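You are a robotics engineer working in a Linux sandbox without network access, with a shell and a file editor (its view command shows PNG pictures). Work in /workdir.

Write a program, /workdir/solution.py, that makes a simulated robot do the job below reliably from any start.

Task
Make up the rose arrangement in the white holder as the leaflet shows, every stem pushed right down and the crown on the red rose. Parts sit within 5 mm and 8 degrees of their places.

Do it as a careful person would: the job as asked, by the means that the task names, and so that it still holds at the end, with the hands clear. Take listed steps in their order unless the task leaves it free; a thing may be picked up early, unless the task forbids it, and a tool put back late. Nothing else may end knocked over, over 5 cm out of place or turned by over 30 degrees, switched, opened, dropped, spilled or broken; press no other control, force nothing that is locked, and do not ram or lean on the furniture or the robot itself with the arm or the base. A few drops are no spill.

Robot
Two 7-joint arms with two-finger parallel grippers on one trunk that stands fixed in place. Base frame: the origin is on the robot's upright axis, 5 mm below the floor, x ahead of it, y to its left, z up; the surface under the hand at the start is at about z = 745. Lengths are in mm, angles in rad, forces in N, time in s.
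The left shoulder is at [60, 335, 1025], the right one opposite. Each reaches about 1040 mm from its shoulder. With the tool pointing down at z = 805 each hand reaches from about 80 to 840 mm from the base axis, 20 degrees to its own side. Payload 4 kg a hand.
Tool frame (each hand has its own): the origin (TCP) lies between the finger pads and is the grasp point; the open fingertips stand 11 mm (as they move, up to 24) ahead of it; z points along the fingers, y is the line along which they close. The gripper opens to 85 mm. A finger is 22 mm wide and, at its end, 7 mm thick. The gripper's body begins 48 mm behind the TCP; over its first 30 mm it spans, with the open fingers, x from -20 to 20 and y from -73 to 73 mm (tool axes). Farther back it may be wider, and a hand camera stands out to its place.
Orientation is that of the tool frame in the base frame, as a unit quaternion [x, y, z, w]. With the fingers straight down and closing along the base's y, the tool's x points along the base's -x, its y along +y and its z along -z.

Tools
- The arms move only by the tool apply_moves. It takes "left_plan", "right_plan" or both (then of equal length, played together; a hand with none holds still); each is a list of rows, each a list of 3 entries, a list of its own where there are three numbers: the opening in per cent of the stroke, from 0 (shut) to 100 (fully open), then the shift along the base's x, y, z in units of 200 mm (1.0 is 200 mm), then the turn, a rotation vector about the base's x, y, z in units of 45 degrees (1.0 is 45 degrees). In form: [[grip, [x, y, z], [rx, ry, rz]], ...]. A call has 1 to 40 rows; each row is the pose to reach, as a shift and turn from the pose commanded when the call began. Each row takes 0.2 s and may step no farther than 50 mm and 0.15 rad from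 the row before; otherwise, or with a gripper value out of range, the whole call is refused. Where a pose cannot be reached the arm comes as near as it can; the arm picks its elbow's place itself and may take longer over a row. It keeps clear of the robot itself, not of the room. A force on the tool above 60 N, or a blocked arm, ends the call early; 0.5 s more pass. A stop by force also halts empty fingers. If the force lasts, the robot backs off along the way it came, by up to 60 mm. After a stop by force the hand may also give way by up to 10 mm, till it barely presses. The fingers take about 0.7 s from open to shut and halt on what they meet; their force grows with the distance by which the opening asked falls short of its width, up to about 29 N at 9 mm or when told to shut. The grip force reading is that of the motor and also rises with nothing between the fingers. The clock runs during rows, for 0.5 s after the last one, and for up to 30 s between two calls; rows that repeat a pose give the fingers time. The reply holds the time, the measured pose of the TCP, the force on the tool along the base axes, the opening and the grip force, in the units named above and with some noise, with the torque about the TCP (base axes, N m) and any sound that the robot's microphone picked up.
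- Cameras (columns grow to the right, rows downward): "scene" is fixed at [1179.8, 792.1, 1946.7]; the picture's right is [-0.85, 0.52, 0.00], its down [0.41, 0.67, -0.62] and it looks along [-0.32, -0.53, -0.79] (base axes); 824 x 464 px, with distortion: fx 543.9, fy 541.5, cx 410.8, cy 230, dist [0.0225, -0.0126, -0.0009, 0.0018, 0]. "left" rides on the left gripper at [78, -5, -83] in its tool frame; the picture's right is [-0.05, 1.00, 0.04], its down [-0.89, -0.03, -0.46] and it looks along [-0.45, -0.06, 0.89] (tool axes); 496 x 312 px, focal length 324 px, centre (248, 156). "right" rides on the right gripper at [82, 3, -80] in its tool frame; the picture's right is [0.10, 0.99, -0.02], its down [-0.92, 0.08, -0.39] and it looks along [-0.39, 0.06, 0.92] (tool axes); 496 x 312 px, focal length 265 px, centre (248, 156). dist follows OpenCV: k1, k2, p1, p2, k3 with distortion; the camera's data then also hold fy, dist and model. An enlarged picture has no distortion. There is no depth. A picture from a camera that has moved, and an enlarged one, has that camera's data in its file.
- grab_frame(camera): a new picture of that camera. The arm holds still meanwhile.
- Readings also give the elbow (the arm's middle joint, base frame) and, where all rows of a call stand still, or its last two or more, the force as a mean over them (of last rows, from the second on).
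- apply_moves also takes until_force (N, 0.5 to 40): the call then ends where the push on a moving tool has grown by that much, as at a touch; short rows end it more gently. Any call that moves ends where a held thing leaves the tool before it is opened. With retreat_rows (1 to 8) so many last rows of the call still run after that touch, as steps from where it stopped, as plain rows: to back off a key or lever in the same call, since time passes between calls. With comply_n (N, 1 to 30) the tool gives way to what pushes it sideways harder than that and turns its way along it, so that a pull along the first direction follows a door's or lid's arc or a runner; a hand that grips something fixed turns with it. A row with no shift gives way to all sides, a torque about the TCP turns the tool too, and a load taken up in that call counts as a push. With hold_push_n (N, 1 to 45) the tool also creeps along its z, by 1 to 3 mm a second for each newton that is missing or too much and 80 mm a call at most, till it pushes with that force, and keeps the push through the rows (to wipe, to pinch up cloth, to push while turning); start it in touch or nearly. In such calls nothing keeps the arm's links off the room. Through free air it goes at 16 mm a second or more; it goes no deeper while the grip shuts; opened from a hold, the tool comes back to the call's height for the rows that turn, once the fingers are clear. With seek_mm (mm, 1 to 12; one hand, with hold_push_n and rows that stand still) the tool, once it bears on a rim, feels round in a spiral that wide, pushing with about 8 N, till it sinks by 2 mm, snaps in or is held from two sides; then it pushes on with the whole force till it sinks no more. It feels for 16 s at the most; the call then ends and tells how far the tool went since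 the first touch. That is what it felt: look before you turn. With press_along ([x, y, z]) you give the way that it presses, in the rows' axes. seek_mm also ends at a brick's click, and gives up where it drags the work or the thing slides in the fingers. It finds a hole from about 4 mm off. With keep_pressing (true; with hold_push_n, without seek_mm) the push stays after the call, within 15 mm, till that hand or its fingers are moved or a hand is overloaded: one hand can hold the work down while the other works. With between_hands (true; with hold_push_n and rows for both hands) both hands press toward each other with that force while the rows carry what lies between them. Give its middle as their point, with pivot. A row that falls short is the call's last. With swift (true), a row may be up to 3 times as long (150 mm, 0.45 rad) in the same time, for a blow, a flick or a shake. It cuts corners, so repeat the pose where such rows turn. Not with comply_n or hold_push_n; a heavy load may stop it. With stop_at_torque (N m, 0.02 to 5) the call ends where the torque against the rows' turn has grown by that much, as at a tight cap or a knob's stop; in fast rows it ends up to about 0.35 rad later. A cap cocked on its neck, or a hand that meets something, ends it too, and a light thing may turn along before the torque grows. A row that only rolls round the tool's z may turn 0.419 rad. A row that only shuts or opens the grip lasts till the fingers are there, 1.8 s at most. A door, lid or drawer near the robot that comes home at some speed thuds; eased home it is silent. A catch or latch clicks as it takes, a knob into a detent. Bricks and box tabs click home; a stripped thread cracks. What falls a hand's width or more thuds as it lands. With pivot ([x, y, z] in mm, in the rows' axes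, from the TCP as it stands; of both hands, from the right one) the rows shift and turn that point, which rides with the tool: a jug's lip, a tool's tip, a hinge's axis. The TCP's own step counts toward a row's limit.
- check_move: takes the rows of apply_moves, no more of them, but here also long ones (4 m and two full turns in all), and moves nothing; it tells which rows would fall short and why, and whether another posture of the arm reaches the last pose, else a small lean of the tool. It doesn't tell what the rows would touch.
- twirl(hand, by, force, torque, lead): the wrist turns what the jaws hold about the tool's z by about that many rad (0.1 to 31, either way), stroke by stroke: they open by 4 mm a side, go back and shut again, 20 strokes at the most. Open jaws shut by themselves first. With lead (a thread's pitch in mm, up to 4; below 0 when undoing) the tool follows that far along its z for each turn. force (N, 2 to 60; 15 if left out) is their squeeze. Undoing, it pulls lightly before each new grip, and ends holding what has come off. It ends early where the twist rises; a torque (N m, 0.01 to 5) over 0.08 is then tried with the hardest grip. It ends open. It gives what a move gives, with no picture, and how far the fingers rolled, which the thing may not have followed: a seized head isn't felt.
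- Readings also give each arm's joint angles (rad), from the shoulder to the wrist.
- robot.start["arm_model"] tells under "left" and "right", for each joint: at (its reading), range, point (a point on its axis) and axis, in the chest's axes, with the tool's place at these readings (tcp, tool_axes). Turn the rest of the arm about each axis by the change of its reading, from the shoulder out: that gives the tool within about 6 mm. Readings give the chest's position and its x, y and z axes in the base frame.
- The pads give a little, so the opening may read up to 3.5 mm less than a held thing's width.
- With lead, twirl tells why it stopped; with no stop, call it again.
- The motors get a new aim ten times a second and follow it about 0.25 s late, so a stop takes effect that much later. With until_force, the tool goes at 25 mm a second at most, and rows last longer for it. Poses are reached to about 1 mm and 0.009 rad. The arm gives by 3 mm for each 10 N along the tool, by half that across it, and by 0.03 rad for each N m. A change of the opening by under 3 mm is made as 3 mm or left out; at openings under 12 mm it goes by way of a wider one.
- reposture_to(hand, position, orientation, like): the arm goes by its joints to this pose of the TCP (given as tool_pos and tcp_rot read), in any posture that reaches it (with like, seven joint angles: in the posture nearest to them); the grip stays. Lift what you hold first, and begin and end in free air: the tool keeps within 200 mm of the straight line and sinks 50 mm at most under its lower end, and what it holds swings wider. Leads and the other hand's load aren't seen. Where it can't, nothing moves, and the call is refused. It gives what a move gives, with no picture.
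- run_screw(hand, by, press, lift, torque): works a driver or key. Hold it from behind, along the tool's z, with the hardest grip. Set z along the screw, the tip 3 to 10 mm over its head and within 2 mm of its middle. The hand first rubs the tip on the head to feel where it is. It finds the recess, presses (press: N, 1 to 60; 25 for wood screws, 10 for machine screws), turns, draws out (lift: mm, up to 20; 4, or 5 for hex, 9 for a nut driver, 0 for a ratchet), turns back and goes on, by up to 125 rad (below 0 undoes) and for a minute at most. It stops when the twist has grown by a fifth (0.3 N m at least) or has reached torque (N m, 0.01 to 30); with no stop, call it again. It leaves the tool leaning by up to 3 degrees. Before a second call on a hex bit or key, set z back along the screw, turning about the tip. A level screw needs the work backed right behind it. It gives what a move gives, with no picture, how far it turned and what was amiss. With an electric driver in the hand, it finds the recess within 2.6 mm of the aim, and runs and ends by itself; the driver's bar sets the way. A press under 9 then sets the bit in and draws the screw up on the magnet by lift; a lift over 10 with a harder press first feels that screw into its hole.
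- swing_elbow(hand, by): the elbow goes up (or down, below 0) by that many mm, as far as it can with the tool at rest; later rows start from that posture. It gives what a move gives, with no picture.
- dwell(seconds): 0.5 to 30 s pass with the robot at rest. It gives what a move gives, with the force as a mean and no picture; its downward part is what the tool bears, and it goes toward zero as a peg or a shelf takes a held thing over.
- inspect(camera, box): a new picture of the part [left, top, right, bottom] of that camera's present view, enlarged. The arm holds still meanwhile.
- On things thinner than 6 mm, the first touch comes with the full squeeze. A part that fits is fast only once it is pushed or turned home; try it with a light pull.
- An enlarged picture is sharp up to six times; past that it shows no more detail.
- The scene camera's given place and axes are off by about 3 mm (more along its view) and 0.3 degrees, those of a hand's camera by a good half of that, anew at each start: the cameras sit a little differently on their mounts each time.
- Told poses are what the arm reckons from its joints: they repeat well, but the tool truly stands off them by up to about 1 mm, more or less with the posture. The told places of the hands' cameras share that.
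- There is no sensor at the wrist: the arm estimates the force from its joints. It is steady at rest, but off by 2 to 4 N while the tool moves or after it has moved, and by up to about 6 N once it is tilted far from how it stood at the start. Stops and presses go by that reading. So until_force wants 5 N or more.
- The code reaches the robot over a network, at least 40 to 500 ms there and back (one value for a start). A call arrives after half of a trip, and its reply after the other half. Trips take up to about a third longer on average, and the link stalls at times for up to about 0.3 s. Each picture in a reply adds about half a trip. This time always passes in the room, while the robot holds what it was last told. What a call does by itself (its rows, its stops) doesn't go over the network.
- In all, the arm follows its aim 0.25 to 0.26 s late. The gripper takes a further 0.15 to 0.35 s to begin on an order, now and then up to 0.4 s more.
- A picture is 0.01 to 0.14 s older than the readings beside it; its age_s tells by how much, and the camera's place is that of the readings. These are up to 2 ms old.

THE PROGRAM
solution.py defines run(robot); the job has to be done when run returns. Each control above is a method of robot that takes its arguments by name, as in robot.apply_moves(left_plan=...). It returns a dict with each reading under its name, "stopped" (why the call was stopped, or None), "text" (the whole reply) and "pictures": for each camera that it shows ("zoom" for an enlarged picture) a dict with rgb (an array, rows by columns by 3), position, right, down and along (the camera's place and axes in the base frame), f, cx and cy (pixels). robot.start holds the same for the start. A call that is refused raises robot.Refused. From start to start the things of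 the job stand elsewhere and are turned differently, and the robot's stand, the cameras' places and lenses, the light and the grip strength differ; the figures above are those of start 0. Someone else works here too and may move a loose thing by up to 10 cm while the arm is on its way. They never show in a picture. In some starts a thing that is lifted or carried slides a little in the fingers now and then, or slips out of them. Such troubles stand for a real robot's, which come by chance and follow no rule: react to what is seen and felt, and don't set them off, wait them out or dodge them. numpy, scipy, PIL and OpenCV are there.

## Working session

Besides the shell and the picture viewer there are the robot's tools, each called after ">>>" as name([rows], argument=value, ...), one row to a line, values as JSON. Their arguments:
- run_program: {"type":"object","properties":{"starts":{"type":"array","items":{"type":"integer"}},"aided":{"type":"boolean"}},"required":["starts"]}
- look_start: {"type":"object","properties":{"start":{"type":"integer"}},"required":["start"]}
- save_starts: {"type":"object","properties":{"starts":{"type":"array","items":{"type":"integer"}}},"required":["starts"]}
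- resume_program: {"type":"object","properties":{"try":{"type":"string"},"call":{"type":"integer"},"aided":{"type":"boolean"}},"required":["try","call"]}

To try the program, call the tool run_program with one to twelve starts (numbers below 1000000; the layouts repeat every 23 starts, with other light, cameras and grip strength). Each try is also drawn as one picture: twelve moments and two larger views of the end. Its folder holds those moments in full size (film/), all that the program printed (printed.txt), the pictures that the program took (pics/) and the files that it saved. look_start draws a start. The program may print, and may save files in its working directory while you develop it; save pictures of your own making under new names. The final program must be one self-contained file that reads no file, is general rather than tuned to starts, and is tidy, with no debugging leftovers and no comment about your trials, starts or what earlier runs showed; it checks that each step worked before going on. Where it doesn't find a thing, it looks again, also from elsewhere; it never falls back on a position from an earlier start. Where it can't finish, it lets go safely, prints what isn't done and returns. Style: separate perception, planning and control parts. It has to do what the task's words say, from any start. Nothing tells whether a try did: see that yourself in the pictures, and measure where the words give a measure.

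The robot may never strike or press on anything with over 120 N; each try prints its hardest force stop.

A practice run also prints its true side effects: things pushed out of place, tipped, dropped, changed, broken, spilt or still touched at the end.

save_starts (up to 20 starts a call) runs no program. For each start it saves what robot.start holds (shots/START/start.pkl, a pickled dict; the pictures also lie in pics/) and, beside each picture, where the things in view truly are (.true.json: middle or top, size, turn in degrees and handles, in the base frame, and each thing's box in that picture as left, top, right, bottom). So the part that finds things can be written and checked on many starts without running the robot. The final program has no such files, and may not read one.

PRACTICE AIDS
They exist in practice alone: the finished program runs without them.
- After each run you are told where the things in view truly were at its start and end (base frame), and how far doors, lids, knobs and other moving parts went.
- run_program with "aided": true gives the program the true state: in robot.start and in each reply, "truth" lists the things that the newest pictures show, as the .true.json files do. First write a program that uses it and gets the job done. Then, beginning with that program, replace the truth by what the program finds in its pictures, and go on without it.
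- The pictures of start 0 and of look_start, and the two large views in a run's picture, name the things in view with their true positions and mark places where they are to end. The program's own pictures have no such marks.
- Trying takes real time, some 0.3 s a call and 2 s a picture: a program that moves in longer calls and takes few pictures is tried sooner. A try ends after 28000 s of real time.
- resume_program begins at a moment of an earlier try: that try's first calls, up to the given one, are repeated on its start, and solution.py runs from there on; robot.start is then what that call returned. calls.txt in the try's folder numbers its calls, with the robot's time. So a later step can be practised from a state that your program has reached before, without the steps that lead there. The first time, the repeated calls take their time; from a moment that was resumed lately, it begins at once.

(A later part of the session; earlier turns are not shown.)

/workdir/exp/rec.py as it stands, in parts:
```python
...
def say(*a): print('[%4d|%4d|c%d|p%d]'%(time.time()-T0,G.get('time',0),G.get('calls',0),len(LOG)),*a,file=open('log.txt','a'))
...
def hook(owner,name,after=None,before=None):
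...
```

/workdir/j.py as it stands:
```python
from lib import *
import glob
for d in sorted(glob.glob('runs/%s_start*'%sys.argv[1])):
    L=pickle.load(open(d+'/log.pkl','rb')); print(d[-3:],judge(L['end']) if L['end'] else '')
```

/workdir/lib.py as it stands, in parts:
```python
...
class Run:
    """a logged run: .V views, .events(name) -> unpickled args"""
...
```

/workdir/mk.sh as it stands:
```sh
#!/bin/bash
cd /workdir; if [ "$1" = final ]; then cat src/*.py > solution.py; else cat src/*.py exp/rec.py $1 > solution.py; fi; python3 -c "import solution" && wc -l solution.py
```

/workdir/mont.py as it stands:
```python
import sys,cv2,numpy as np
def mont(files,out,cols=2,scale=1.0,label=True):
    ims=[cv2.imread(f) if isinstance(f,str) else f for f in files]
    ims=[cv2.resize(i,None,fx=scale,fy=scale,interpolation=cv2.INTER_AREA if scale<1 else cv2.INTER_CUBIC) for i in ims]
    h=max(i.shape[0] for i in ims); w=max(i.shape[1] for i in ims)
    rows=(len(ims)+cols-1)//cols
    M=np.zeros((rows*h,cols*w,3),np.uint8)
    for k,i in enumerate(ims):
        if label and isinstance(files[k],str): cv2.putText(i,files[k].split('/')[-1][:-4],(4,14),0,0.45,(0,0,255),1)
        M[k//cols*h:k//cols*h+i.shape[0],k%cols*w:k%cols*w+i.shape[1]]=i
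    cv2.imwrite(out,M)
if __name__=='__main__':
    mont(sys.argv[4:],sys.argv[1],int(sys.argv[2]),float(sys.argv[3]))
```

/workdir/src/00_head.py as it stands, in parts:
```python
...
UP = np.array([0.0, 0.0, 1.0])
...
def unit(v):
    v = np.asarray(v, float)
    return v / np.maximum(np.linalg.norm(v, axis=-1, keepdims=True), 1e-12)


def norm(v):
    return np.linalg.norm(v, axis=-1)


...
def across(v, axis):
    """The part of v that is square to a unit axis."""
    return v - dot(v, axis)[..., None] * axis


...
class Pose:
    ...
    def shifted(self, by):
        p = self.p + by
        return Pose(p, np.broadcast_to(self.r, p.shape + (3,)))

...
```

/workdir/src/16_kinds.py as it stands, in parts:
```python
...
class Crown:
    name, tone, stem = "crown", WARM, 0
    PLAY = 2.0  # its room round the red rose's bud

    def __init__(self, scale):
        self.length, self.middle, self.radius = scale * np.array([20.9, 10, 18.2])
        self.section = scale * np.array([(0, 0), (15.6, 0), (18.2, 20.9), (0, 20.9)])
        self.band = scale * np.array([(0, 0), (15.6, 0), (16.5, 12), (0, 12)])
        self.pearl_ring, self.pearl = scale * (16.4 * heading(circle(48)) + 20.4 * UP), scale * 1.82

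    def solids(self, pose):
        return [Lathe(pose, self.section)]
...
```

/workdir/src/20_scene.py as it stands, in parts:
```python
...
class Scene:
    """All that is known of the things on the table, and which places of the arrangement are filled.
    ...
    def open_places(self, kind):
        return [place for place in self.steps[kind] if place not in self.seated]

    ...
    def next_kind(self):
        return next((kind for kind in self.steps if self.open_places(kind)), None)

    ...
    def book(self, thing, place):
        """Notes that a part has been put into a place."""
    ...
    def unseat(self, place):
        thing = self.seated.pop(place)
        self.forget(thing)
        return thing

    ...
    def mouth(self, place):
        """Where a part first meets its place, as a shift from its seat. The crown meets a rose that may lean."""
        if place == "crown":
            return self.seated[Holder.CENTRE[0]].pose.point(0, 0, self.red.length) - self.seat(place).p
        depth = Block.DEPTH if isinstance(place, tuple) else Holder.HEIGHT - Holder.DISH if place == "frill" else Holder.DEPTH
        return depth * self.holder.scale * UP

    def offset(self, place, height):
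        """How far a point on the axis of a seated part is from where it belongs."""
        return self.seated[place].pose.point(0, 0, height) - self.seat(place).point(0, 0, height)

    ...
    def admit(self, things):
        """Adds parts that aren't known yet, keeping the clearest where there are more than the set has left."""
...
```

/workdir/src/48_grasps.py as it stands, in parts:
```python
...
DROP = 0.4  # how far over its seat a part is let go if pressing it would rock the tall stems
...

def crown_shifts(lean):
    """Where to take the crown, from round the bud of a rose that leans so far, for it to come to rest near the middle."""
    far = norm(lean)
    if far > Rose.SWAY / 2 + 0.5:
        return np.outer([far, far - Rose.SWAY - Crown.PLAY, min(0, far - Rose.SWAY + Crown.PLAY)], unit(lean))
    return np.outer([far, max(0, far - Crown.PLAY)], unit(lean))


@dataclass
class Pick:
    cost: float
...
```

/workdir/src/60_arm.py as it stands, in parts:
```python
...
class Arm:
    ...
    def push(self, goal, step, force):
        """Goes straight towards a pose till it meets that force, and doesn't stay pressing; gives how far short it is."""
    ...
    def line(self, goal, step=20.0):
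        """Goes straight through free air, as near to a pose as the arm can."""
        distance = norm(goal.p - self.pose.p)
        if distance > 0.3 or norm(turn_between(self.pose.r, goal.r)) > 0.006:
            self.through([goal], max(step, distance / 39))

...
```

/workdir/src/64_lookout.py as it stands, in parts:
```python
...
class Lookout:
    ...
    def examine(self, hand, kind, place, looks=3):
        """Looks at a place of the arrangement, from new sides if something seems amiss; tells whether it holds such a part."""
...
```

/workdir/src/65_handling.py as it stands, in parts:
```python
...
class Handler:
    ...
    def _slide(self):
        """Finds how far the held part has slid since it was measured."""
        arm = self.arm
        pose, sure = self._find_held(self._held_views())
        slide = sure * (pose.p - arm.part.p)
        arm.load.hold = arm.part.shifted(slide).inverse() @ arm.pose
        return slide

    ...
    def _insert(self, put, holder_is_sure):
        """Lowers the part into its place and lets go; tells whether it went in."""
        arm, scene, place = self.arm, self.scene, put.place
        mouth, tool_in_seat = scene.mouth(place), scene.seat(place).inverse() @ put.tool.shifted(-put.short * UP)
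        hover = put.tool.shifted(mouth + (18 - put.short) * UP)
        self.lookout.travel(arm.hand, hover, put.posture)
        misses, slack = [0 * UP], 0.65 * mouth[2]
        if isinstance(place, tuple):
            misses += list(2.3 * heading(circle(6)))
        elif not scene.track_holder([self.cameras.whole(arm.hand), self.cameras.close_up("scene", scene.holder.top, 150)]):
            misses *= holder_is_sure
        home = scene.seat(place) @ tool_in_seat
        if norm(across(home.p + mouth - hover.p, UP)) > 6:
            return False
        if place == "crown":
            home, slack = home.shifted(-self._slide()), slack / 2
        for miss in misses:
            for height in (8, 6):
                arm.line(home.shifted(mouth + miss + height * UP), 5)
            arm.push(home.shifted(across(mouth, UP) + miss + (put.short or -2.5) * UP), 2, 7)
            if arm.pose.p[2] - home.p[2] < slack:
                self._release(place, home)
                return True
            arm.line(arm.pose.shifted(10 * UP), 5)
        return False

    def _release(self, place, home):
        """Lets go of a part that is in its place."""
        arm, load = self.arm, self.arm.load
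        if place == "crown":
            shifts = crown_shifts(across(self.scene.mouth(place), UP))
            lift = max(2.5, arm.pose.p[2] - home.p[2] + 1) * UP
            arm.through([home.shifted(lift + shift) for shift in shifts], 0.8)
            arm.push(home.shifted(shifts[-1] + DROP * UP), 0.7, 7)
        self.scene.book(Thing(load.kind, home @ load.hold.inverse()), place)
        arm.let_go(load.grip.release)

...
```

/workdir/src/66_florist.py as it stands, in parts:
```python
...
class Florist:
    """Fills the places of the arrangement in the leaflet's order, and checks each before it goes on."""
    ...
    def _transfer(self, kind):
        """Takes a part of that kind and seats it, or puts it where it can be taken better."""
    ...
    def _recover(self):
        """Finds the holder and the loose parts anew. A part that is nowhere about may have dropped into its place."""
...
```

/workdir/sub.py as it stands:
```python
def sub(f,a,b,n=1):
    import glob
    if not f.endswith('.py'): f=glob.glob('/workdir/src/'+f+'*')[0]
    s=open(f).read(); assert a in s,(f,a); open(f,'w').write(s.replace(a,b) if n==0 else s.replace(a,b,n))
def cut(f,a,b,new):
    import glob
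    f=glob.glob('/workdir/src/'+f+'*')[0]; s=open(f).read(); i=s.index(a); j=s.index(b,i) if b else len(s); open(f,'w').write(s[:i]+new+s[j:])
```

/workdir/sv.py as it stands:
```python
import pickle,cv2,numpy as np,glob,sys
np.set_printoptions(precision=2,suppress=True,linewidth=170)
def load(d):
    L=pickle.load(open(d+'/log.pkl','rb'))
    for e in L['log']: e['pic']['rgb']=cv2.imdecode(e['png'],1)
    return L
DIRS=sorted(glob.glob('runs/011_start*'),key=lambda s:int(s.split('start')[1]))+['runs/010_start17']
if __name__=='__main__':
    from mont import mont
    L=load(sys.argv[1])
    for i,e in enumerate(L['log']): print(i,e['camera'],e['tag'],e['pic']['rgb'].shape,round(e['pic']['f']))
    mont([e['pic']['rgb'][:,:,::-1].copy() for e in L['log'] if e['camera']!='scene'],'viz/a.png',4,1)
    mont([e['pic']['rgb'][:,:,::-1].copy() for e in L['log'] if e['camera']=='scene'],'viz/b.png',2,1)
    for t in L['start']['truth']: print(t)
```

```bash
cd /workdir; python3 j.py 021 | cut -c1-220; cat > cr.py <<'EOF'
"""cr.py RUN_START...: crown stage trace"""
from lib import *
for name in sys.argv[1:]:
    R=Run(name); last=None; out=[]
    for c in R.L['calls']:
        T=c['truth']
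        if not T: continue
        H=[t for t in T if 'holder' in t['name']]; C=[t for t in T if 'crown' in t['name']]; Rd=[t for t in T if 'red' in t['name']]
        if not (H and C and Rd): continue
        h=np.array(H[0]['centre']); d=np.array(C[0]['centre'])-h
        if norm(d[:2])>40 or d[2]>148: continue
        r=np.array(Rd[0]['centre'])-h
        s='r(%d,%d t%d) c(%d,%d,%d t%d)'%(*r[:2],Rd[0]['tilt'],*d,C[0]['tilt'])
        by=[x for x in c['by'] if x not in('_swing','_in_reach')]
        if s!=last: out.append('%s%d %s %s'%('\n  ' if by[1] in('_grasp','_poke') else '',c['c'],by[0][:4]+'/'+by[1].strip('_')[:4],s))
        last=s
    print('==',name,' | '.join(out))
EOF
python3 cr.py 021_92 021_94 021_75 021_93 021_95 021_73 021_74 021_76 021_77 021_80 | cut -c1-700
```

```text
t73 fri0.7/0 cre1.8/2 cre0.9/4 cre1.4/3 cre1.0/0 cre2.1/3 cre1.0/3 red2.0/3 but1.6/0y1 but0.5/0y0 but5.5/4y-1 cro3.2/3
t74 fri1.6/0 cre1.3/0 cre0.9/3 cre0.8/3 cre1.9/4 cre0.6/0 cre1.5/3 red1.0/1 but4.7/3y1 but0.3/0y-1 but1.9/1y1 cro2.2/1
t75 fri2.4/0 cre1.1/3 cre1.3/0 cre2.4/4 cre0.9/0 cre1.3/4 cre1.3/0 red2.0/3 but2.6/2y-1 but1.3/0y-1 but5.1/2y0 cro8.1/3
t76 fri2.2/0 cre1.2/2 cre1.0/3 cre1.5/3 cre1.0/3 cre1.1/0 cre1.4/4 red2.2/1 but7.1/4y0 but0.6/0y-3 but5.2/3y-1 cro3.2/1
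t77 fri1.4/0 cre1.7/2 cre1.3/0 cre1.8/3 cre1.8/3 cre1.9/3 cre1.4/3 red1.0/0 but0.9/0y-2 but3.7/1y0 but1.0/0y-1 cro2.0/0
t80 fri2.0/0 cre1.1/0 cre1.5/0 cre0.3/0 cre1.1/0 cre1.5/3 cre1.0/0 red1.5/1 but4.3/3y1 but1.4/0y0 but1.0/0y0 cro3.6/1
t92 fri1.4/0 cre1.0/2 cre2.0/3 cre2.4/2 cre2.2/4 cre0.4/0 cre1.9/3 red2.3/2 but5.8/4y-1 but2.4/2y-1 but0.6/0y-1 cro7.2/2
t93 fri1.0/0 cre1.5/2 cre1.0/3 cre1.5/3 cre1.1/0 cre2.2/3 cre1.9/3 red2.2/2 but0.6/0y-2 but4.4/2y0 but2.4/2y1 cro4.1/2
t94 fri1.2/0 cre2.0/2 cre1.4/3 cre1.9/3 cre1.2/0 cre2.0/3 cre2.4/3 red2.5/2 but5.0/3y0 but1.3/0y-1 but2.3/0y2 cro7.3/2
t95 fri2.0/0 cre1.0/0 cre1.7/3 cre1.5/2 cre1.2/0 cre1.1/2 cre0.5/0 red2.8/3 but4.3/3y1 but1.3/1y0 but0.9/0y-2 cro3.6/3
== 021_92 573 thro/line r(0,0 t0) c(-1,1,141 t1) | 574 thro/line r(0,0 t0) c(-1,1,138 t1) | 576 push/inse r(0,0 t0) c(-2,0,118 t1) | 577 thro/rele r(0,0 t0) c(0,1,121 t1) | 578 push/rele r(0,0 t0) c(-1,1,121 t1) | 579 push/rele r(0,0 t0) c(-1,1,118 t1) | 580 grip/let_ r(0,1 t2) c(0,4,118 t2) | 581 thro/line r(0,1 t2) c(1,5,117 t2) | 
  597 grip/gras r(0,1 t2) c(1,4,117 t2) | 598 thro/line r(0,1 t2) c(1,4,118 t0) | 613 thro/line r(0,1 t2) c(1,4,140 t0) | 614 thro/line r(0,1 t2) c(1,4,139 t0) | 616 push/inse r(0,1 t2) c(1,5,118 t1) | 617 thro/rele r(0,-1 t1) c(1,2,118 t0) | 618 push/rele r(0,0 t0) c(1,2,118 t0) | 619 push/rele r(-1,0 t0) c(0,2,119 t0) | 620 grip/let_ r(1,1 t2) c(3,6,117 t2) | 
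  636 push/poke r(1,-2 t2) c(4,-6,117 t2) | 
  652 push/poke r(0,2 t3) c(2,7,117 t3) | 
  666 push/poke r(1,2 t3) c(2,7,117 t3) | 
  668 push/poke r(1,-2 t2) c(4,-6,117 t2)
== 021_94 533 push/trav r(-1,0 t0) c(-2,0,147 t0) | 535 clos/inse r(-1,0 t0) c(-2,0,146 t0) | 538 thro/line r(-1,0 t0) c(-2,1,136 t1) | 539 thro/line r(-1,0 t0) c(-2,0,135 t1) | 541 push/inse r(-1,0 t0) c(-1,1,116 t1) | 542 thro/rele r(-1,0 t0) c(0,1,118 t0) | 544 push/rele r(-1,0 t0) c(1,2,117 t1) | 545 grip/let_ r(2,2 t3) c(5,6,115 t3) | 
  559 push/poke r(1,1 t3) c(4,5,115 t3) | 
  561 push/poke r(-1,-2 t2) c(-5,-5,115 t2) | 
  575 push/poke r(-1,-1 t2) c(-5,-4,115 t2) | 
  577 push/poke r(1,2 t3) c(4,7,115 t3) | 
  591 push/poke r(1,1 t2) c(3,6,115 t2) | 
  593 push/poke r(-1,-2 t2) c(-5,-5,115 t2) | 
  594 thro/poke r(-1,-2 t3) c(-5,-5,115 t3) | 
  607 push/poke r(-1,-1 t2) c(-5,-4,115 t2) | 
  609 push/poke r(1,2 t2) c(4,6,115 t2)
== 021_75 484 thro/line r(1,-1 t2) c(3,1,141 t2) | 485 thro/line r(1,-1 t2) c(3,0,138 t2) | 487 push/inse r(1,-1 t2) c(3,1,119 t2) | 488 thro/rele r(1,-1 t2) c(1,1,120 t2) | 490 push/rele r(1,0 t2) c(1,1,118 t2) | 491 grip/let_ r(1,2 t3) c(1,5,117 t3) | 507 thro/line r(0,1 t2) c(1,4,118 t3) | 522 thro/line r(1,2 t3) c(1,5,139 t1) | 523 thro/line r(1,2 t3) c(2,4,138 t1) | 525 push/inse r(1,2 t3) c(1,4,118 t1) | 526 thro/rele r(0,0 t1) c(0,3,118 t1) | 528 push/rele r(0,0 t1) c(1,3,118 t1) | 529 grip/let_ r(1,2 t4) c(6,7,117 t4) | 
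  543 push/poke r(1,2 t3) c(5,6,117 t3) | 
  545 push/poke r(-1,-1 t2) c(-3,-6,117 t2) | 
  561 push/poke r(1,2 t2) c(5,5,117 t2) | 
  575 push/poke r(1,1 t2) c(4,4,117 t2) | 
  576 push/poke r(1,1 t2) c(5,4,117 t2) | 
  577 push/poke r(0,-2 t3) c(0,-8,117 t3)
== 021_93 569 thro/line r(0,2 t3) c(1,5,142 t1) | 570 thro/line r(0,2 t3) c(1,6,140 t1) | 572 push/inse r(0,2 t3) c(2,5,122 t1) | 573 thro/rele r(-2,-1 t2) c(-3,-3,122 t2) | 575 push/rele r(-2,-1 t2) c(-2,-3,122 t1) | 576 grip/let_ r(-1,-2 t2) c(-1,-4,121 t2)
== 021_95 520 thro/line r(-1,2 t3) c(-1,4,144 t1) | 521 thro/line r(-1,2 t3) c(-2,3,143 t1) | 523 push/inse r(-1,2 t3) c(-2,4,124 t1) | 524 thro/rele r(0,2 t3) c(0,2,124 t1) | 526 push/rele r(0,2 t3) c(0,2,123 t1) | 527 grip/let_ r(-2,1 t3) c(-4,1,122 t3) | 528 thro/line r(-2,2 t3) c(-3,2,122 t3)
== 021_73 469 push/trav r(-1,-1 t3) c(-5,-2,148 t1) | 471 clos/inse r(-1,-1 t3) c(-4,-2,148 t1) | 474 thro/line r(-1,-1 t3) c(-5,-2,137 t1) | 475 thro/line r(-1,-1 t3) c(-4,-2,137 t1) | 477 push/inse r(-1,0 t3) c(-5,-1,116 t1) | 478 thro/rele r(-1,-1 t2) c(-4,-2,116 t1) | 480 push/rele r(-1,0 t2) c(-3,0,116 t1) | 481 grip/let_ r(-2,0 t4) c(-6,-1,116 t4) | 
  497 push/poke r(2,2 t4) c(6,4,116 t4) | 
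  513 push/poke r(-2,-1 t4) c(-6,-3,116 t4) | 
  529 push/poke r(3,1 t4) c(6,3,116 t4) | 
  544 grip/gras r(3,1 t4) c(6,2,116 t4) | 545 thro/line r(2,1 t3) c(4,1,117 t2) | 555 push/trav r(2,1 t4) c(4,2,148 t1) | 556 whol/inse r(2,1 t4) c(5,2,148 t1) | 560 thro/line r(2,1 t4) c(5,2,140 t1) | 561 thro/line r(2,1 t4) c(4,2,138 t1) | 563 push/inse r(2,1 t4) c(5,2,118 t1) | 564 thro/rele r(-2,0 t3) c(-4,0,120 t1) | 566 push/rele r(-2,0 t3) c(-3,-1,117 t1) | 567 grip/let_ r(-2,0 t3) c(-3,-1,116 t3)
== 021_74 522 push/trav r(3,0 t3) c(8,0,147 t2) | 527 thro/line r(3,0 t3) c(7,1,136 t3) | 528 thro/line r(3,0 t3) c(7,0,134 t3) | 530 push/inse r(3,1 t3) c(6,2,117 t2) | 531 thro/line r(2,1 t3) c(5,2,117 t2) | 532 thro/rele r(-1,0 t1) c(-2,1,117 t3) | 534 push/rele r(-1,0 t1) c(-2,0,116 t3) | 535 grip/let_ r(-1,0 t1) c(-2,0,115 t1)
== 021_76 604 thro/line r(1,2 t2) c(5,6,143 t1) | 605 thro/line r(1,2 t2) c(5,7,142 t1) | 607 push/inse r(1,2 t2) c(5,6,132 t1) | 608 grip/push r(1,2 t2) c(5,6,133 t1) | 609 thro/line r(-1,3 t2) c(4,6,142 t1) | 633 thro/line r(-1,3 t2) c(-2,6,144 t1) | 634 thro/line r(-1,3 t2) c(-2,6,142 t1) | 636 push/inse r(-1,2 t2) c(-2,6,123 t1) | 637 thro/rele r(0,-1 t1) c(0,-1,124 t1) | 639 push/rele r(0,-1 t1) c(0,-2,122 t1) | 640 grip/let_ r(-2,-1 t1) c(-3,-1,122 t1)
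== 021_77 566 thro/line r(-2,1 t3) c(-6,2,147 t2) | 567 thro/line r(-2,1 t3) c(-6,2,146 t2) | 569 push/inse r(-2,1 t3) c(-6,3,124 t2) | 570 thro/rele r(1,0 t0) c(1,0,125 t2) | 572 push/rele r(1,0 t0) c(2,0,125 t2) | 573 grip/let_ r(1,0 t0) c(2,0,124 t0)
== 021_80 567 thro/line r(1,-2 t4) c(4,-3,140 t3) | 568 thro/line r(1,-2 t4) c(4,-3,138 t3) | 570 push/inse r(1,-1 t3) c(6,-2,120 t3) | 571 thro/rele r(-1,0 t2) c(-3,2,120 t3) | 573 push/rele r(0,0 t1) c(-1,2,119 t3) | 574 grip/let_ r(0,2 t3) c(-1,5,119 t3) | 575 thro/line r(-2,2 t4) c(-4,5,119 t4) | 
  592 grip/gras r(-1,2 t4) c(-4,5,119 t4) | 593 thro/line r(-1,2 t3) c(-3,4,120 t2) | 609 thro/line r(-2,2 t3) c(-2,3,142 t3) | 610 thro/line r(-2,2 t3) c(-2,4,140 t3) | 612 push/inse r(-1,2 t3) c(-1,3,120 t2) | 613 thro/rele r(2,-1 t3) c(4,-2,122 t3) | 615 push/rele r(2,-1 t3) c(4,-3,119 t3) | 
  632 grip/gras r(2,-1 t3) c(4,-2,119 t3) | 633 thro/line r(2,-1 t3) c(4,-1,119 t3) | 648 thro/line r(1,-1 t3) c(5,-2,140 t1) | 649 thro/line r(1,-1 t3) c(5,-3,138 t1) | 651 push/inse r(1,-1 t3) c(5,-3,119 t0) | 652 thro/rele r(-2,1 t1) c(-2,1,120 t1) | 653 push/rele r(-2,1 t1) c(-3,1,120 t1) | 654 push/rele r(0,1 t1) c(-2,1,119 t0) | 655 grip/let_ r(-1,1 t1) c(-3,2,119 t1)
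```

```bash
cd /workdir && cat > e.py <<'EOF'
from sub import *
cut('48',"def crown_shifts(lean):","@dataclass\nclass Pick",'''def crown_shifts(lean, tool):
    """Where to take the crown, round the bud, to stand the rose up in its loose hole and to end near the middle.

    Tipping the rose right over drives its tip to the hole's far wall; brought back, it rests almost upright against that wall.
    """
    way = unit(across(tool.x, UP))
    return np.outer(Crown.STROKES, way if way @ lean > 0 else -way)


''')
sub('16',"    PLAY = 2.0  # its room round the red rose's bud\n","    STROKES = 11.0, -6.0, -1.5\n")
sub('65',"""        misses, slack = [0 * UP], 0.65 * mouth[2]
""","""        misses, slack, short = [0 * UP], 0.65 * mouth[2], put.short or -2.5
""")
sub('65',"home, slack = home.shifted(-self._slide()), slack / 2","home, slack, short = home.shifted(-self._slide()), 4.5, 3")
sub('65',"miss + (put.short or -2.5) * UP","miss + short * UP")
cut('65',"            shifts = crown_shifts(","        self.scene.book(",'''            for shift in crown_shifts(self.scene.mouth(place), home):
                arm.line(home.shifted(shift + 3 * UP), 0.8)
            arm.push(home.shifted(shift + DROP * UP), 0.7, 7)
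''')
EOF
python3 e.py; cat > exp/crown_cycle.py <<'EOF'

VARIANTS=[(11,-5,-1.5),(11,-6.5,-1.5),(11,-8,-2.5),(11,-6.5,-3)]
def _size_up(self,_old=Scene.size_up):
    _old(self)
    self.next_kind=None
    del self.next_kind
Scene.next_kind=lambda self: next((k for k in (self.red,self.crown) if self.open_places(k)),None)
def _arrange(self):
    s=self.scene; n=0
    for _ in range(120):
        try:
            if s.unchecked:
                p=s.unchecked[0]; k=s.seated[p].kind
                if not self.lookout.examine(self.handler.arm.hand,k,p,looks=1) and not self.lookout.examine(self.handler.arm.hand,k,p): say('LOST'); return
                if p=='crown':
                    say('RESULT',Crown.STROKES,s.offset(p,k.middle)); n+=1
                    if n>=24: return
                    s.admit([s.unseat(p)])
            else:
                Crown.STROKES=VARIANTS[n%len(VARIANTS)]
                self._transfer(s.next_kind())
        except Trouble as t: say('Setback',t); self._recover()
Florist.arrange=_arrange
hook(globals(),'crown_shifts',lambda r,*a:say('STROKES',Crown.STROKES,unit(r[0]).round(2).tolist()))
EOF
./mk.sh exp/crown_cycle.py
```

```text
2547 solution.py
```

>>> run_program(starts=[92,94,73,80], aided=true)

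```text
start 92: the program ran to its end; ended at 1741 s after 1074 calls; force stops 0; side effects: none; picture: runs/022_start92/film.png
truly, at the start (base frame, mm): flower holder middle [701.0, 56.0, 795.0], turned -56.0 degrees; pleated frill middle [858.0, 329.0, 778.0], turned -150.0 degrees; cream stem rose middle [396.0, -123.0, 767.0], turned 24.0 degrees; cream stem rose middle [417.0, -298.0, 767.0], turned -133.0 degrees; cream stem rose middle [661.0, -23.0, 783.0], turned -165.0 degrees; cream stem rose middle [581.0, -195.0, 795.0], turned 162.0 degrees; cream stem rose middle [651.0, -195.0, 795.0], turned -63.0 degrees; cream stem rose middle [619.0, -257.0, 795.0], turned -6.0 degrees; red stem rose middle [548.0, -259.0, 808.0], turned -111.0 degrees; butterfly pick middle [720.0, -193.0, 818.0], turned -118.0 degrees; butterfly pick middle [688.0, -253.0, 818.0], turned -118.0 degrees; butterfly pick middle [656.0, -313.0, 818.0], turned -118.0 degrees; little crown middle [727.0, 223.0, 756.0], turned -138.0 degrees; stem block middle [599.0, -206.0, 764.0], turned -118.0 degrees
truly, at the end (base frame, mm): flower holder middle [694.0, 61.0, 795.0], turned -55.0 degrees; pleated frill middle [858.0, 329.0, 778.0], turned -150.0 degrees; cream stem rose middle [396.0, -123.0, 767.0], turned 24.0 degrees; cream stem rose middle [417.0, -298.0, 767.0], turned -133.0 degrees; cream stem rose middle [660.0, -24.0, 783.0], turned -165.0 degrees; cream stem rose middle [581.0, -195.0, 795.0], turned 162.0 degrees; cream stem rose middle [651.0, -195.0, 795.0], turned -63.0 degrees; cream stem rose middle [619.0, -257.0, 795.0], turned -6.0 degrees; red stem rose middle [692.0, 61.0, 859.0], turned -28.0 degrees; butterfly pick middle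 [720.0, -193.0, 818.0], turned -118.0 degrees; butterfly pick middle [688.0, -253.0, 818.0], turned -118.0 degrees; butterfly pick middle [656.0, -313.0, 818.0], turned -118.0 degrees; little crown middle [689.0, 61.0, 912.0], turned -160.0 degrees
Not done: 1 x frill not placed; 6 x cream rose not placed; 3 x butterfly not placed; a crown isn't seen to sit true.

start 94: the program ran to its end; ended at 1649 s after 989 calls; force stops 0; side effects: none; picture: runs/022_start94/film.png
truly, at the start (base frame, mm): flower holder middle [652.0, 287.0, 794.0], turned 123.0 degrees; pleated frill middle [812.0, 531.0, 778.0], turned -151.0 degrees; cream stem rose middle [464.0, 159.0, 767.0], turned 112.0 degrees; cream stem rose middle [329.0, 38.0, 767.0], turned 88.0 degrees; cream stem rose middle [564.0, 1.0, 794.0], turned -170.0 degrees; cream stem rose middle [537.0, -59.0, 794.0], turned 173.0 degrees; cream stem rose middle [604.0, -54.0, 794.0], turned -85.0 degrees; cream stem rose middle [578.0, -118.0, 794.0], turned -12.0 degrees; red stem rose middle [509.0, -124.0, 806.0], turned -106.0 degrees; butterfly pick middle [670.0, -42.0, 817.0], turned -114.0 degrees; butterfly pick middle [642.0, -103.0, 817.0], turned -114.0 degrees; butterfly pick middle [615.0, -164.0, 817.0], turned -114.0 degrees; little crown middle [514.0, 356.0, 755.0], turned -62.0 degrees
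truly, at the end (base frame, mm): flower holder middle [644.0, 282.0, 794.0], turned 123.0 degrees; pleated frill middle [812.0, 531.0, 778.0], turned -151.0 degrees; cream stem rose middle [464.0, 159.0, 767.0], turned 112.0 degrees; cream stem rose middle [329.0, 38.0, 767.0], turned 88.0 degrees; cream stem rose middle [564.0, 1.0, 794.0], turned -170.0 degrees; cream stem rose middle [537.0, -59.0, 794.0], turned 173.0 degrees; cream stem rose middle [604.0, -54.0, 794.0], turned -85.0 degrees; cream stem rose middle [578.0, -118.0, 794.0], turned -12.0 degrees; red stem rose middle [644.0, 283.0, 856.0], turned -48.0 degrees; butterfly pick middle [670.0, -42.0, 817.0], turned -114.0 degrees; butterfly pick middle [642.0, -103.0, 817.0], turned -114.0 degrees; butterfly pick middle [615.0, -164.0, 817.0], turned -114.0 degrees; little crown middle [644.0, 285.0, 909.0], turned 93.0 degrees
Not done: 1 x frill not placed; 6 x cream rose not placed; 3 x butterfly not placed.

start 73: the program ran to its end; ended at 1522 s after 1018 calls; force stops 0; side effects: none; picture: runs/022_start73/film.png
truly, at the start (base frame, mm): flower holder middle [418.0, 486.0, 786.0], turned 127.0 degrees; pleated frill middle [466.0, 734.0, 769.0], turned 101.0 degrees; cream stem rose middle [250.0, 394.0, 759.0], turned -5.0 degrees; cream stem rose middle [238.0, 137.0, 759.0], turned -50.0 degrees; cream stem rose middle [396.0, 295.0, 759.0], turned -100.0 degrees; cream stem rose middle [384.0, 154.0, 786.0], turned -148.0 degrees; cream stem rose middle [451.0, 183.0, 786.0], turned -42.0 degrees; cream stem rose middle [439.0, 115.0, 786.0], turned 32.0 degrees; red stem rose middle [378.0, 84.0, 798.0], turned -89.0 degrees; butterfly pick middle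 [506.0, 209.0, 808.0], turned -97.0 degrees; butterfly pick middle [498.0, 142.0, 808.0], turned -97.0 degrees; butterfly pick middle [491.0, 75.0, 808.0], turned -97.0 degrees; little crown middle [274.0, 645.0, 747.0], turned -133.0 degrees; stem block middle [406.0, 153.0, 755.0], turned -97.0 degrees; rose arrangement leaflet middle [751.0, 542.0, 876.0], turned -95.0 degrees
truly, at the end (base frame, mm): flower holder middle [422.0, 466.0, 786.0], turned 127.0 degrees; pleated frill middle [466.0, 734.0, 769.0], turned 101.0 degrees; cream stem rose middle [250.0, 394.0, 759.0], turned -5.0 degrees; cream stem rose middle [238.0, 137.0, 759.0], turned -50.0 degrees; cream stem rose middle [396.0, 295.0, 759.0], turned -100.0 degrees; cream stem rose middle [384.0, 153.0, 786.0], turned -148.0 degrees; cream stem rose middle [451.0, 183.0, 786.0], turned -42.0 degrees; cream stem rose middle [439.0, 115.0, 786.0], turned 32.0 degrees; red stem rose middle [421.0, 468.0, 849.0], turned -48.0 degrees; butterfly pick middle [506.0, 209.0, 808.0], turned -97.0 degrees; butterfly pick middle [498.0, 142.0, 808.0], turned -97.0 degrees; butterfly pick middle [490.0, 75.0, 808.0], turned -97.0 degrees; little crown middle [419.0, 470.0, 902.0], turned -112.0 degrees
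Not done: 1 x frill not placed; 6 x cream rose not placed; 3 x butterfly not placed; a crown isn't seen to sit true.

start 80: the program ran to its end; ended at 1637 s after 1003 calls; force stops 0; side effects: none; picture: runs/022_start80/film.png
truly, at the start (base frame, mm): flower holder middle [676.0, -108.0, 800.0], turned -42.0 degrees; pleated frill middle [903.0, 125.0, 783.0], turned 55.0 degrees; cream stem rose middle [400.0, -132.0, 772.0], turned 134.0 degrees; cream stem rose middle [296.0, -232.0, 772.0], turned 56.0 degrees; cream stem rose middle [571.0, -216.0, 800.0], turned 131.0 degrees; cream stem rose middle [515.0, -261.0, 800.0], turned -174.0 degrees; cream stem rose middle [583.0, -286.0, 800.0], turned -67.0 degrees; cream stem rose middle [383.0, -363.0, 772.0], turned 60.0 degrees; red stem rose middle [459.0, -304.0, 813.0], turned -135.0 degrees; butterfly pick middle [648.0, -314.0, 824.0], turned -143.0 degrees; butterfly pick middle [589.0, -350.0, 824.0], turned -143.0 degrees; butterfly pick middle [535.0, -391.0, 824.0], turned -143.0 degrees; little crown middle [726.0, 159.0, 760.0], turned -22.0 degrees; stem block middle [530.0, -277.0, 769.0], turned -143.0 degrees
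truly, at the end (base frame, mm): flower holder middle [669.0, -97.0, 800.0], turned -42.0 degrees; pleated frill middle [903.0, 125.0, 783.0], turned 55.0 degrees; cream stem rose middle [400.0, -132.0, 772.0], turned 134.0 degrees; cream stem rose middle [296.0, -232.0, 772.0], turned 56.0 degrees; cream stem rose middle [571.0, -216.0, 800.0], turned 131.0 degrees; cream stem rose middle [515.0, -261.0, 800.0], turned -174.0 degrees; cream stem rose middle [583.0, -286.0, 800.0], turned -67.0 degrees; cream stem rose middle [383.0, -363.0, 772.0], turned 60.0 degrees; red stem rose middle [667.0, -97.0, 864.0], turned -121.0 degrees; butterfly pick middle [648.0, -314.0, 824.0], turned -143.0 degrees; butterfly pick middle [589.0, -350.0, 824.0], turned -143.0 degrees; butterfly pick middle [535.0, -391.0, 824.0], turned -143.0 degrees; little crown middle [664.0, -97.0, 919.0], turned -118.0 degrees
Not done: 1 x frill not placed; 6 x cream rose not placed; 3 x butterfly not placed.
```

```bash
cd /workdir && cat > cy.py <<'EOF'
"""cy.py RUN [v]: crown cycles"""
from lib import *
import re,glob,collections
ST=collections.defaultdict(list)
for d in sorted(glob.glob('runs/%s_start*'%sys.argv[1])):
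    R=Run(d); C={c['c']:c for c in R.L['calls']}; lines=open(d+'/log.txt').read().split('\n')
    def state(c):
        while not C[c]['truth']: c-=1
        T=C[c]['truth']; g=lambda n:[t for t in T if n in t['name']][0]
        h=np.array(g('holder')['centre']); return h,np.array(g('red')['centre'])-h,g('red')['tilt'],np.array(g('crown')['centre'])-h,g('crown')['tilt']
    for i,l in enumerate(lines):
        m=re.search(r'c(\d+)\|.*STROKES (\(.*\)) (\[.*\])',l)
        if not m: continue
        c0=int(m[1]); v=m[2]; w=np.array(eval(m[3])); A=np.array([w,np.cross(UP,w),UP])
        cs=[c0]; c=c0+1
        while '_release' in C[c]['by']:
            if C[c]['n']!='check_move' and C[c]['by'][:2]!=['grip','push']: cs.append(c)
            c+=1
        try: S=[state(c) for c in cs]
        except IndexError: continue
        f=lambda s:'r(%d,%d t%d)c(%d,%d,%d t%d)'%(*np.round(A@s[1])[:2],s[2],*np.round(A@s[3])[:2],s[3][2]-S[-1][3][2],s[4])
        ST[v].append((norm(S[-1][3][:2]),S[-1][2],norm(S[-1][0]-S[0][0]),(A@S[-1][3])[0]))
        if len(sys.argv)>2 and d.endswith(sys.argv[2]): print(v,' '.join(f(s) for s in S[1:-2]+S[-1:]),'h',np.round(A@(S[-1][0]-S[0][0]))[:2])
for v,a in ST.items():
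    a=np.array(a); print(v,len(a),'ok %.2f'%np.mean(a[:,0]<4.6),'off',np.sort(a[:,0]).round().astype(int),'tilt',np.bincount(a[:,1].astype(int)),'far side',np.sum(a[:,3]>1),'holder %.1f'%a[:,2].mean())
EOF
python3 cy.py 022 73 | cut -c1-200
```

```text
(11, -5, -1.5) r(2,0 t4)c(9,1,2 t1) r(-3,0 t3)c(-8,0,2 t1) r(-3,0 t3)c(-4,0,2 t1) r(-2,1 t2)c(-3,1,1 t1) r(-3,0 t3)c(-5,0,0 t3) h [ 3. -0.]
(11, -6.5, -1.5) r(3,0 t4)c(9,0,2 t0) r(-3,0 t4)c(-8,-1,2 t1) r(-2,-1 t4)c(-4,0,2 t0) r(-2,-1 t4)c(-3,-1,1 t0) r(-2,-1 t4)c(-4,-1,0 t4) h [1. 0.]
(11, -8, -2.5) r(2,0 t4)c(8,1,2 t4) r(-2,0 t4)c(-10,0,3 t4) r(-2,0 t4)c(-3,1,3 t4) r(-2,0 t4)c(-3,0,1 t4) r(-1,0 t4)c(-4,0,0 t4) h [2. 0.]
(11, -6.5, -3) r(3,0 t4)c(9,1,2 t2) r(-2,0 t4)c(-9,0,3 t2) r(-2,0 t4)c(-4,-1,2 t2) r(-3,0 t4)c(-5,0,1 t2) r(-3,0 t4)c(-6,0,0 t4) h [0. 0.]
(11, -5, -1.5) r(2,0 t4)c(9,0,3 t2) r(-2,0 t2)c(-6,-1,3 t2) r(-2,0 t2)c(-4,0,4 t2) r(-2,0 t2)c(-4,0,1 t2) r(-2,-1 t2)c(-4,-2,0 t2) h [2. 1.]
(11, -6.5, -1.5) r(3,1 t4)c(9,0,2 t2) r(-2,-1 t3)c(-8,0,2 t2) r(-2,-1 t3)c(-3,-2,2 t2) r(-2,0 t3)c(-2,-1,1 t2) r(-1,-1 t3)c(-2,-2,1 t2) r(-2,-1 t3)c(-3,-2,0 t3) h [1. 1.]
(11, -8, -2.5) r(2,0 t4)c(9,-1,3 t2) r(-3,-1 t4)c(-10,0,3 t2) r(-3,-1 t4)c(-4,-2,2 t1) r(-3,-1 t4)c(-4,-1,0 t2) r(-3,-1 t4)c(-6,0,0 t4) h [1. 1.]
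(11, -6.5, -3) r(2,-1 t4)c(9,-1,3 t1) r(-2,0 t4)c(-8,-1,3 t1) r(-2,0 t3)c(-5,-1,3 t1) r(-2,0 t3)c(-5,-2,1 t1) r(-2,0 t4)c(-6,-2,0 t4) h [2. 0.]
(11, -5, -1.5) r(2,1 t4)c(9,1,2 t3) r(-2,0 t1)c(-6,1,2 t4) r(-2,0 t1)c(-2,1,2 t4) r(-1,0 t1)c(-2,0,1 t3) r(0,1 t1)c(-1,2,0 t1) h [0. 0.]
(11, -6.5, -1.5) r(2,0 t4)c(9,-1,3 t2) r(-3,0 t4)c(-8,-1,3 t2) r(-2,0 t4)c(-3,-1,3 t2) r(-1,1 t3)c(-1,0,2 t2) r(-1,-2 t4)c(-2,-3,0 t4) h [ 2. -0.]
(11, -8, -2.5) r(2,1 t4)c(9,0,3 t4) r(-2,0 t4)c(-8,0,2 t3) r(-2,0 t3)c(-2,-1,2 t3) r(-2,0 t3)c(-1,-1,2 t4) r(-2,0 t4)c(-3,-1,0 t4) h [-2.  0.]
(11, -6.5, -3) r(2,1 t4)c(9,1,2 t2) r(-2,0 t3)c(-8,0,2 t2) r(-2,0 t3)c(-5,1,2 t2) r(-2,0 t3)c(-4,0,1 t2) r(-2,0 t3)c(-4,0,1 t2) r(-2,0 t3)c(-5,1,0 t3) h [ 3. -1.]
(11, -5, -1.5) r(2,0 t4)c(9,1,2 t1) r(-1,0 t2)c(-6,1,2 t1) r(-2,1 t2)c(-3,0,3 t1) r(-1,0 t1)c(-3,1,0 t0) r(-1,0 t2)c(-4,1,0 t2) h [ 1. -0.]
(11, -6.5, -1.5) r(2,1 t4)c(9,1,2 t2) r(-3,0 t4)c(-9,1,2 t2) r(-3,0 t4)c(-3,0,2 t2) r(-2,0 t3)c(-2,1,1 t2) r(-2,1 t3)c(-3,2,0 t3) h [ 2. -1.]
(11, -8, -2.5) r(3,0 t4)c(9,1,2 t2) r(-3,0 t4)c(-9,0,2 t1) r(-2,0 t4)c(-3,0,2 t2) r(-2,0 t4)c(-3,0,1 t2) r(-3,0 t4)c(-3,0,0 t4) h [0. 0.]
(11, -6.5, -3) r(2,0 t4)c(8,0,3 t3) r(-2,1 t4)c(-9,1,1 t3) r(-2,1 t4)c(-5,0,3 t3) r(-2,1 t4)c(-5,1,0 t3) r(-2,1 t4)c(-5,0,0 t4) h [ 2. -1.]
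(11, -5, -1.5) r(2,1 t4)c(9,1,3 t2) r(-2,-1 t2)c(-7,-1,3 t2) r(-2,-1 t2)c(-4,1,2 t2) r(-2,-1 t2)c(-4,1,1 t2) r(-2,-1 t2)c(-4,1,0 t2) h [ 1. -0.]
(11, -6.5, -1.5) r(2,1 t4)c(9,0,4 t2) r(-2,0 t3)c(-7,0,4 t2) r(-2,0 t3)c(-3,0,4 t3) r(-2,0 t3)c(-3,0,2 t2) r(-2,0 t3)c(-4,0,0 t3) h [ 3. -0.]
(11, -8, -2.5) r(3,1 t4)c(9,1,3 t1) r(-2,0 t4)c(-9,0,2 t1) r(-2,0 t4)c(-3,1,2 t1) r(-2,-1 t4)c(-3,0,1 t1) r(-3,-1 t3)c(-4,2,0 t3) h [-1.  0.]
(11, -6.5, -3) r(2,0 t4)c(8,0,2 t0) r(-2,0 t4)c(-8,0,3 t1) r(-2,0 t4)c(-5,0,2 t0) r(-2,0 t3)c(-4,0,1 t0) r(-2,0 t4)c(-6,0,0 t4) h [ 3. -1.]
(11, -5, -1.5) r(2,0 t4)c(8,1,1 t2) r(-2,0 t2)c(-8,0,3 t2) r(-2,0 t2)c(-4,0,2 t2) r(-2,0 t2)c(-5,0,0 t3) r(-2,0 t3)c(-5,0,0 t3) h [1. 0.]
(11, -6.5, -1.5) r(3,-1 t4)c(9,-1,2 t1) r(-2,0 t4)c(-9,0,2 t1) r(-2,0 t4)c(-4,0,3 t1) r(-2,0 t3)c(-4,0,1 t1) r(-2,0 t3)c(-4,0,0 t3) h [ 3. -1.]
(11, -8, -2.5) r(2,0 t4)c(8,0,3 t2) r(-3,0 t4)c(-10,1,2 t1) r(-3,0 t4)c(-5,1,3 t2) r(-3,0 t4)c(-5,1,0 t2) r(-3,0 t4)c(-5,1,0 t4) h [ 1. -0.]
(11, -6.5, -3) r(2,0 t4)c(9,0,3 t1) r(-2,0 t4)c(-9,0,2 t1) r(-2,0 t4)c(-4,0,2 t2) r(-2,0 t3)c(-4,0,1 t1) r(-2,0 t3)c(-5,-1,0 t3) h [2. 0.]
(11, -5, -1.5) 24 ok 0.71 off [1 1 2 2 2 2 2 2 3 3 4 4 4 4 4 4 4 5 5 5 5 6 6 6] tilt [6 9 5 4] far side 1 holder 1.2
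(11, -6.5, -1.5) 24 ok 0.88 off [1 2 2 2 3 3 4 4 4 4 4 4 4 4 4 4 4 4 4 4 4 5 6 7] tilt [1 4 6 8 5] far side 4 holder 1.0
(11, -8, -2.5) 24 ok 0.79 off [1 3 3 3 3 3 3 3 3 4 4 4 4 4 4 4 4 4 4 5 5 5 5 6] tilt [1 0 6 8 9] far side 1 holder 0.9
(11, -6.5, -3) 24 ok 0.58 off [2 3 3 3 3 4 4 4 4 4 4 4 4 4 5 5 5 5 5 5 5 6 6 6] tilt [2 7 6 5 4] far side 1 holder 0.8
```

```bash
cd /workdir && python3 cy.py 022 92 | head -16 | cut -c1-200; echo; python3 cy.py 022 80 | head -12 | cut -c1-200; grep -h calib runs/022_start*/log.txt | cut -c1-100 | awk 'NR%2==0'
```

```text
(11, -5, -1.5) r(4,-1 t5)c(11,-1,6 t1) r(0,-1 t1)c(-3,-1,6 t1) r(0,-1 t1)c(-1,-1,5 t1) r(0,-1 t1)c(-1,0,3 t2) r(-1,-1 t1)c(-1,-1,0 t1) h [0. 0.]
(11, -6.5, -1.5) r(4,0 t4)c(11,0,3 t2) r(-1,0 t1)c(-4,-1,2 t2) r(-1,0 t1)c(-1,-1,2 t2) r(0,0 t0)c(-1,-1,0 t2) r(-1,-1 t1)c(-2,-3,0 t1) h [0. 0.]
(11, -8, -2.5) r(2,0 t4)c(9,0,3 t2) r(-3,1 t3)c(-9,1,4 t2) r(-3,1 t3)c(-4,1,2 t2) r(-3,1 t3)c(-4,0,0 t2) r(-3,1 t3)c(-5,1,0 t3) h [0. 0.]
(11, -6.5, -3) r(3,-1 t5)c(9,0,3 t1) r(-1,0 t1)c(-5,0,3 t1) r(-1,0 t1)c(-3,-1,3 t1) r(-1,0 t0)c(-3,-1,0 t1) r(-1,0 t1)c(-4,-1,0 t1) h [1. 0.]
(11, -5, -1.5) r(3,0 t4)c(10,0,2 t1) r(-1,0 t1)c(-5,0,3 t1) r(-1,0 t1)c(-3,1,2 t1) r(0,0 t0)c(-2,0,0 t1) r(-1,0 t1)c(-4,-1,0 t1) h [0. 0.]
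(11, -6.5, -1.5) r(4,0 t5)c(11,1,4 t2) r(-1,0 t0)c(-4,-1,1 t2) r(-1,0 t0)c(-1,0,3 t1) r(-1,0 t0)c(-1,0,0 t1) r(-1,0 t0)c(0,-1,0 t0) h [0. 0.]
(11, -8, -2.5) r(3,1 t4)c(10,2,1 t2) r(-2,0 t2)c(-7,1,2 t2) r(-2,1 t2)c(-3,2,1 t2) r(-1,1 t2)c(-2,0,0 t2) r(-2,1 t2)c(-4,1,0 t2) h [0. 0.]
(11, -6.5, -3) r(3,0 t5)c(10,-1,2 t2) r(-1,-1 t0)c(-5,-1,2 t2) r(-1,-1 t0)c(-3,-2,2 t2) r(-1,-1 t0)c(-3,0,0 t2) r(-1,-1 t0)c(-2,-1,0 t0) h [ 1. -0.]
(11, -5, -1.5) r(3,0 t5)c(10,1,3 t1) r(0,0 t1)c(-2,0,3 t2) r(0,0 t1)c(-1,-1,3 t2) r(0,0 t1)c(-1,0,0 t2) r(-1,0 t0)c(-2,2,0 t0) h [0. 0.]
(11, -6.5, -1.5) r(3,1 t4)c(10,1,2 t2) r(-2,0 t2)c(-6,0,2 t2) r(-2,0 t2)c(-2,1,3 t2) r(-2,0 t2)c(-2,0,1 t2) r(-2,1 t3)c(-2,3,0 t3) h [0. 0.]
(11, -8, -2.5) r(4,0 t5)c(11,1,5 t1) r(-1,0 t0)c(-6,0,3 t2) r(-1,0 t0)c(-1,0,5 t1) r(-1,0 t0)c(-1,0,1 t1) r(2,-1 t3)c(5,-1,0 t3) h [ 1. -1.]
(11, -6.5, -3) r(3,-1 t5)c(10,-1,4 t2) r(-1,-1 t1)c(-5,-2,2 t2) r(-1,-1 t1)c(-3,-1,3 t2) r(-1,1 t1)c(-1,-2,0 t2) r(-1,0 t0)c(-2,-2,0 t0) h [1. 1.]
(11, -5, -1.5) r(3,0 t5)c(10,1,2 t1) r(-1,0 t0)c(-4,0,2 t1) r(-1,0 t0)c(-3,0,1 t1) r(-1,0 t0)c(-2,-1,0 t1) r(-1,0 t0)c(-2,-1,0 t0) h [0. 0.]
(11, -6.5, -1.5) r(2,0 t5)c(9,0,5 t2) r(-2,0 t0)c(-6,-1,4 t2) r(-2,0 t0)c(-2,0,4 t2) r(-2,0 t0)c(-2,-1,2 t2) r(1,0 t4)c(6,-3,0 t4) h [ 1. -0.]
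(11, -8, -2.5) r(3,0 t5)c(11,0,2 t2) r(-1,0 t1)c(-6,-2,1 t2) r(-1,0 t1)c(-1,-2,2 t2) r(-2,-1 t2)c(-3,-2,0 t2) r(-1,-2 t2)c(-2,-2,0 t2) h [0. 0.]
(11, -6.5, -3) r(3,1 t4)c(9,0,4 t1) r(-2,1 t2)c(-7,2,4 t1) r(-2,1 t2)c(-4,-1,3 t1) r(-2,1 t2)c(-4,0,1 t2) r(-2,0 t2)c(-5,-1,0 t2) h [0. 0.]

(11, -5, -1.5) r(4,0 t4)c(10,0,2 t1) r(-2,1 t1)c(-6,1,3 t0) r(-2,1 t1)c(-3,0,3 t1) r(-2,-1 t1)c(-3,0,0 t0) r(-2,0 t1)c(-4,0,0 t1) h [ 1. -0.]
(11, -6.5, -1.5) r(4,0 t4)c(10,0,3 t1) r(-1,0 t2)c(-6,1,2 t0) r(-1,0 t2)c(-4,0,3 t0) r(-1,0 t2)c(-2,0,0 t0) r(0,-1 t1)c(2,-4,0 t1) h [ 1. -0.]
(11, -8, -2.5) r(3,0 t4)c(10,-1,4 t1) r(-2,0 t2)c(-7,1,3 t1) r(-2,0 t2)c(-3,-1,3 t1) r(-2,0 t2)c(-3,-1,1 t1) r(-2,0 t2)c(-3,-1,0 t2) h [1. 0.]
(11, -6.5, -3) r(2,0 t4)c(10,1,2 t0) r(-2,0 t1)c(-7,0,2 t0) r(-2,0 t1)c(-2,0,2 t0) r(-2,0 t1)c(-4,0,0 t1) r(-2,0 t1)c(-4,0,0 t1) h [0. 0.]
(11, -5, -1.5) r(3,0 t4)c(9,0,3 t0) r(-2,1 t1)c(-6,2,1 t1) r(-2,1 t1)c(-3,1,3 t1) r(-1,1 t0)c(-3,1,0 t0) r(-2,1 t1)c(-6,2,0 t1) h [ 2. -1.]
(11, -6.5, -1.5) r(3,-1 t4)c(10,-1,3 t1) r(-1,0 t2)c(-6,0,3 t1) r(-1,0 t2)c(-2,-1,2 t1) r(-1,0 t2)c(-2,-1,1 t1) r(-1,0 t2)c(-2,1,0 t2) h [0. 0.]
(11, -8, -2.5) r(3,0 t4)c(9,1,3 t0) r(-3,0 t4)c(-9,0,2 t1) r(-3,0 t4)c(-5,2,1 t0) r(-2,0 t4)c(-4,0,1 t1) r(-2,0 t4)c(-4,1,0 t4) h [ 2. -0.]
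(11, -6.5, -3) r(3,0 t4)c(10,0,3 t1) r(-2,0 t2)c(-6,-1,2 t1) r(-2,0 t2)c(-4,0,2 t1) r(-2,0 t2)c(-3,0,0 t1) r(-2,0 t2)c(-4,0,0 t2) h [0. 0.]
(11, -5, -1.5) r(2,0 t4)c(9,1,2 t1) r(-2,0 t1)c(-6,0,3 t0) r(-2,0 t1)c(-3,-1,3 t0) r(-1,0 t0)c(-3,0,0 t1) r(-2,0 t1)c(-6,2,0 t1) h [ 2. -0.]
(11, -6.5, -1.5) r(3,0 t4)c(10,0,2 t1) r(-1,0 t1)c(-6,0,3 t1) r(-1,0 t1)c(-2,1,2 t1) r(-1,0 t2)c(-1,0,1 t1) r(0,1 t1)c(1,4,0 t1) h [0. 0.]
(11, -8, -2.5) r(2,-1 t4)c(9,0,3 t2) r(-2,1 t2)c(-7,0,4 t2) r(-2,1 t2)c(-3,0,3 t2) r(-2,1 t2)c(-3,0,0 t1) r(-2,1 t2)c(-3,0,0 t2) h [0. 0.]
(11, -6.5, -3) r(2,0 t4)c(9,0,3 t1) r(-2,-1 t1)c(-5,-1,3 t1) r(-2,0 t1)c(-4,0,3 t1) r(-2,0 t1)c(-4,0,0 t1) r(2,1 t2)c(3,3,0 t2) h [0. 0.]
[  44|  83|c36|p16] calib 9 [417.4 485.8 834.5] 6.9 0.984 max 0.28
[  46|  87|c37|p16] calib 9 [ 675.9 -108.3  849.9] -42.0 1.007 max 0.14
[  43|  81|c35|p16] calib 9 [701.4  57.1 843.6] -55.7 0.998 max 0.28
[  44|  80|c37|p16] calib 9 [652.5 287.2 842.4] 2.7 0.979 max 0.29
```

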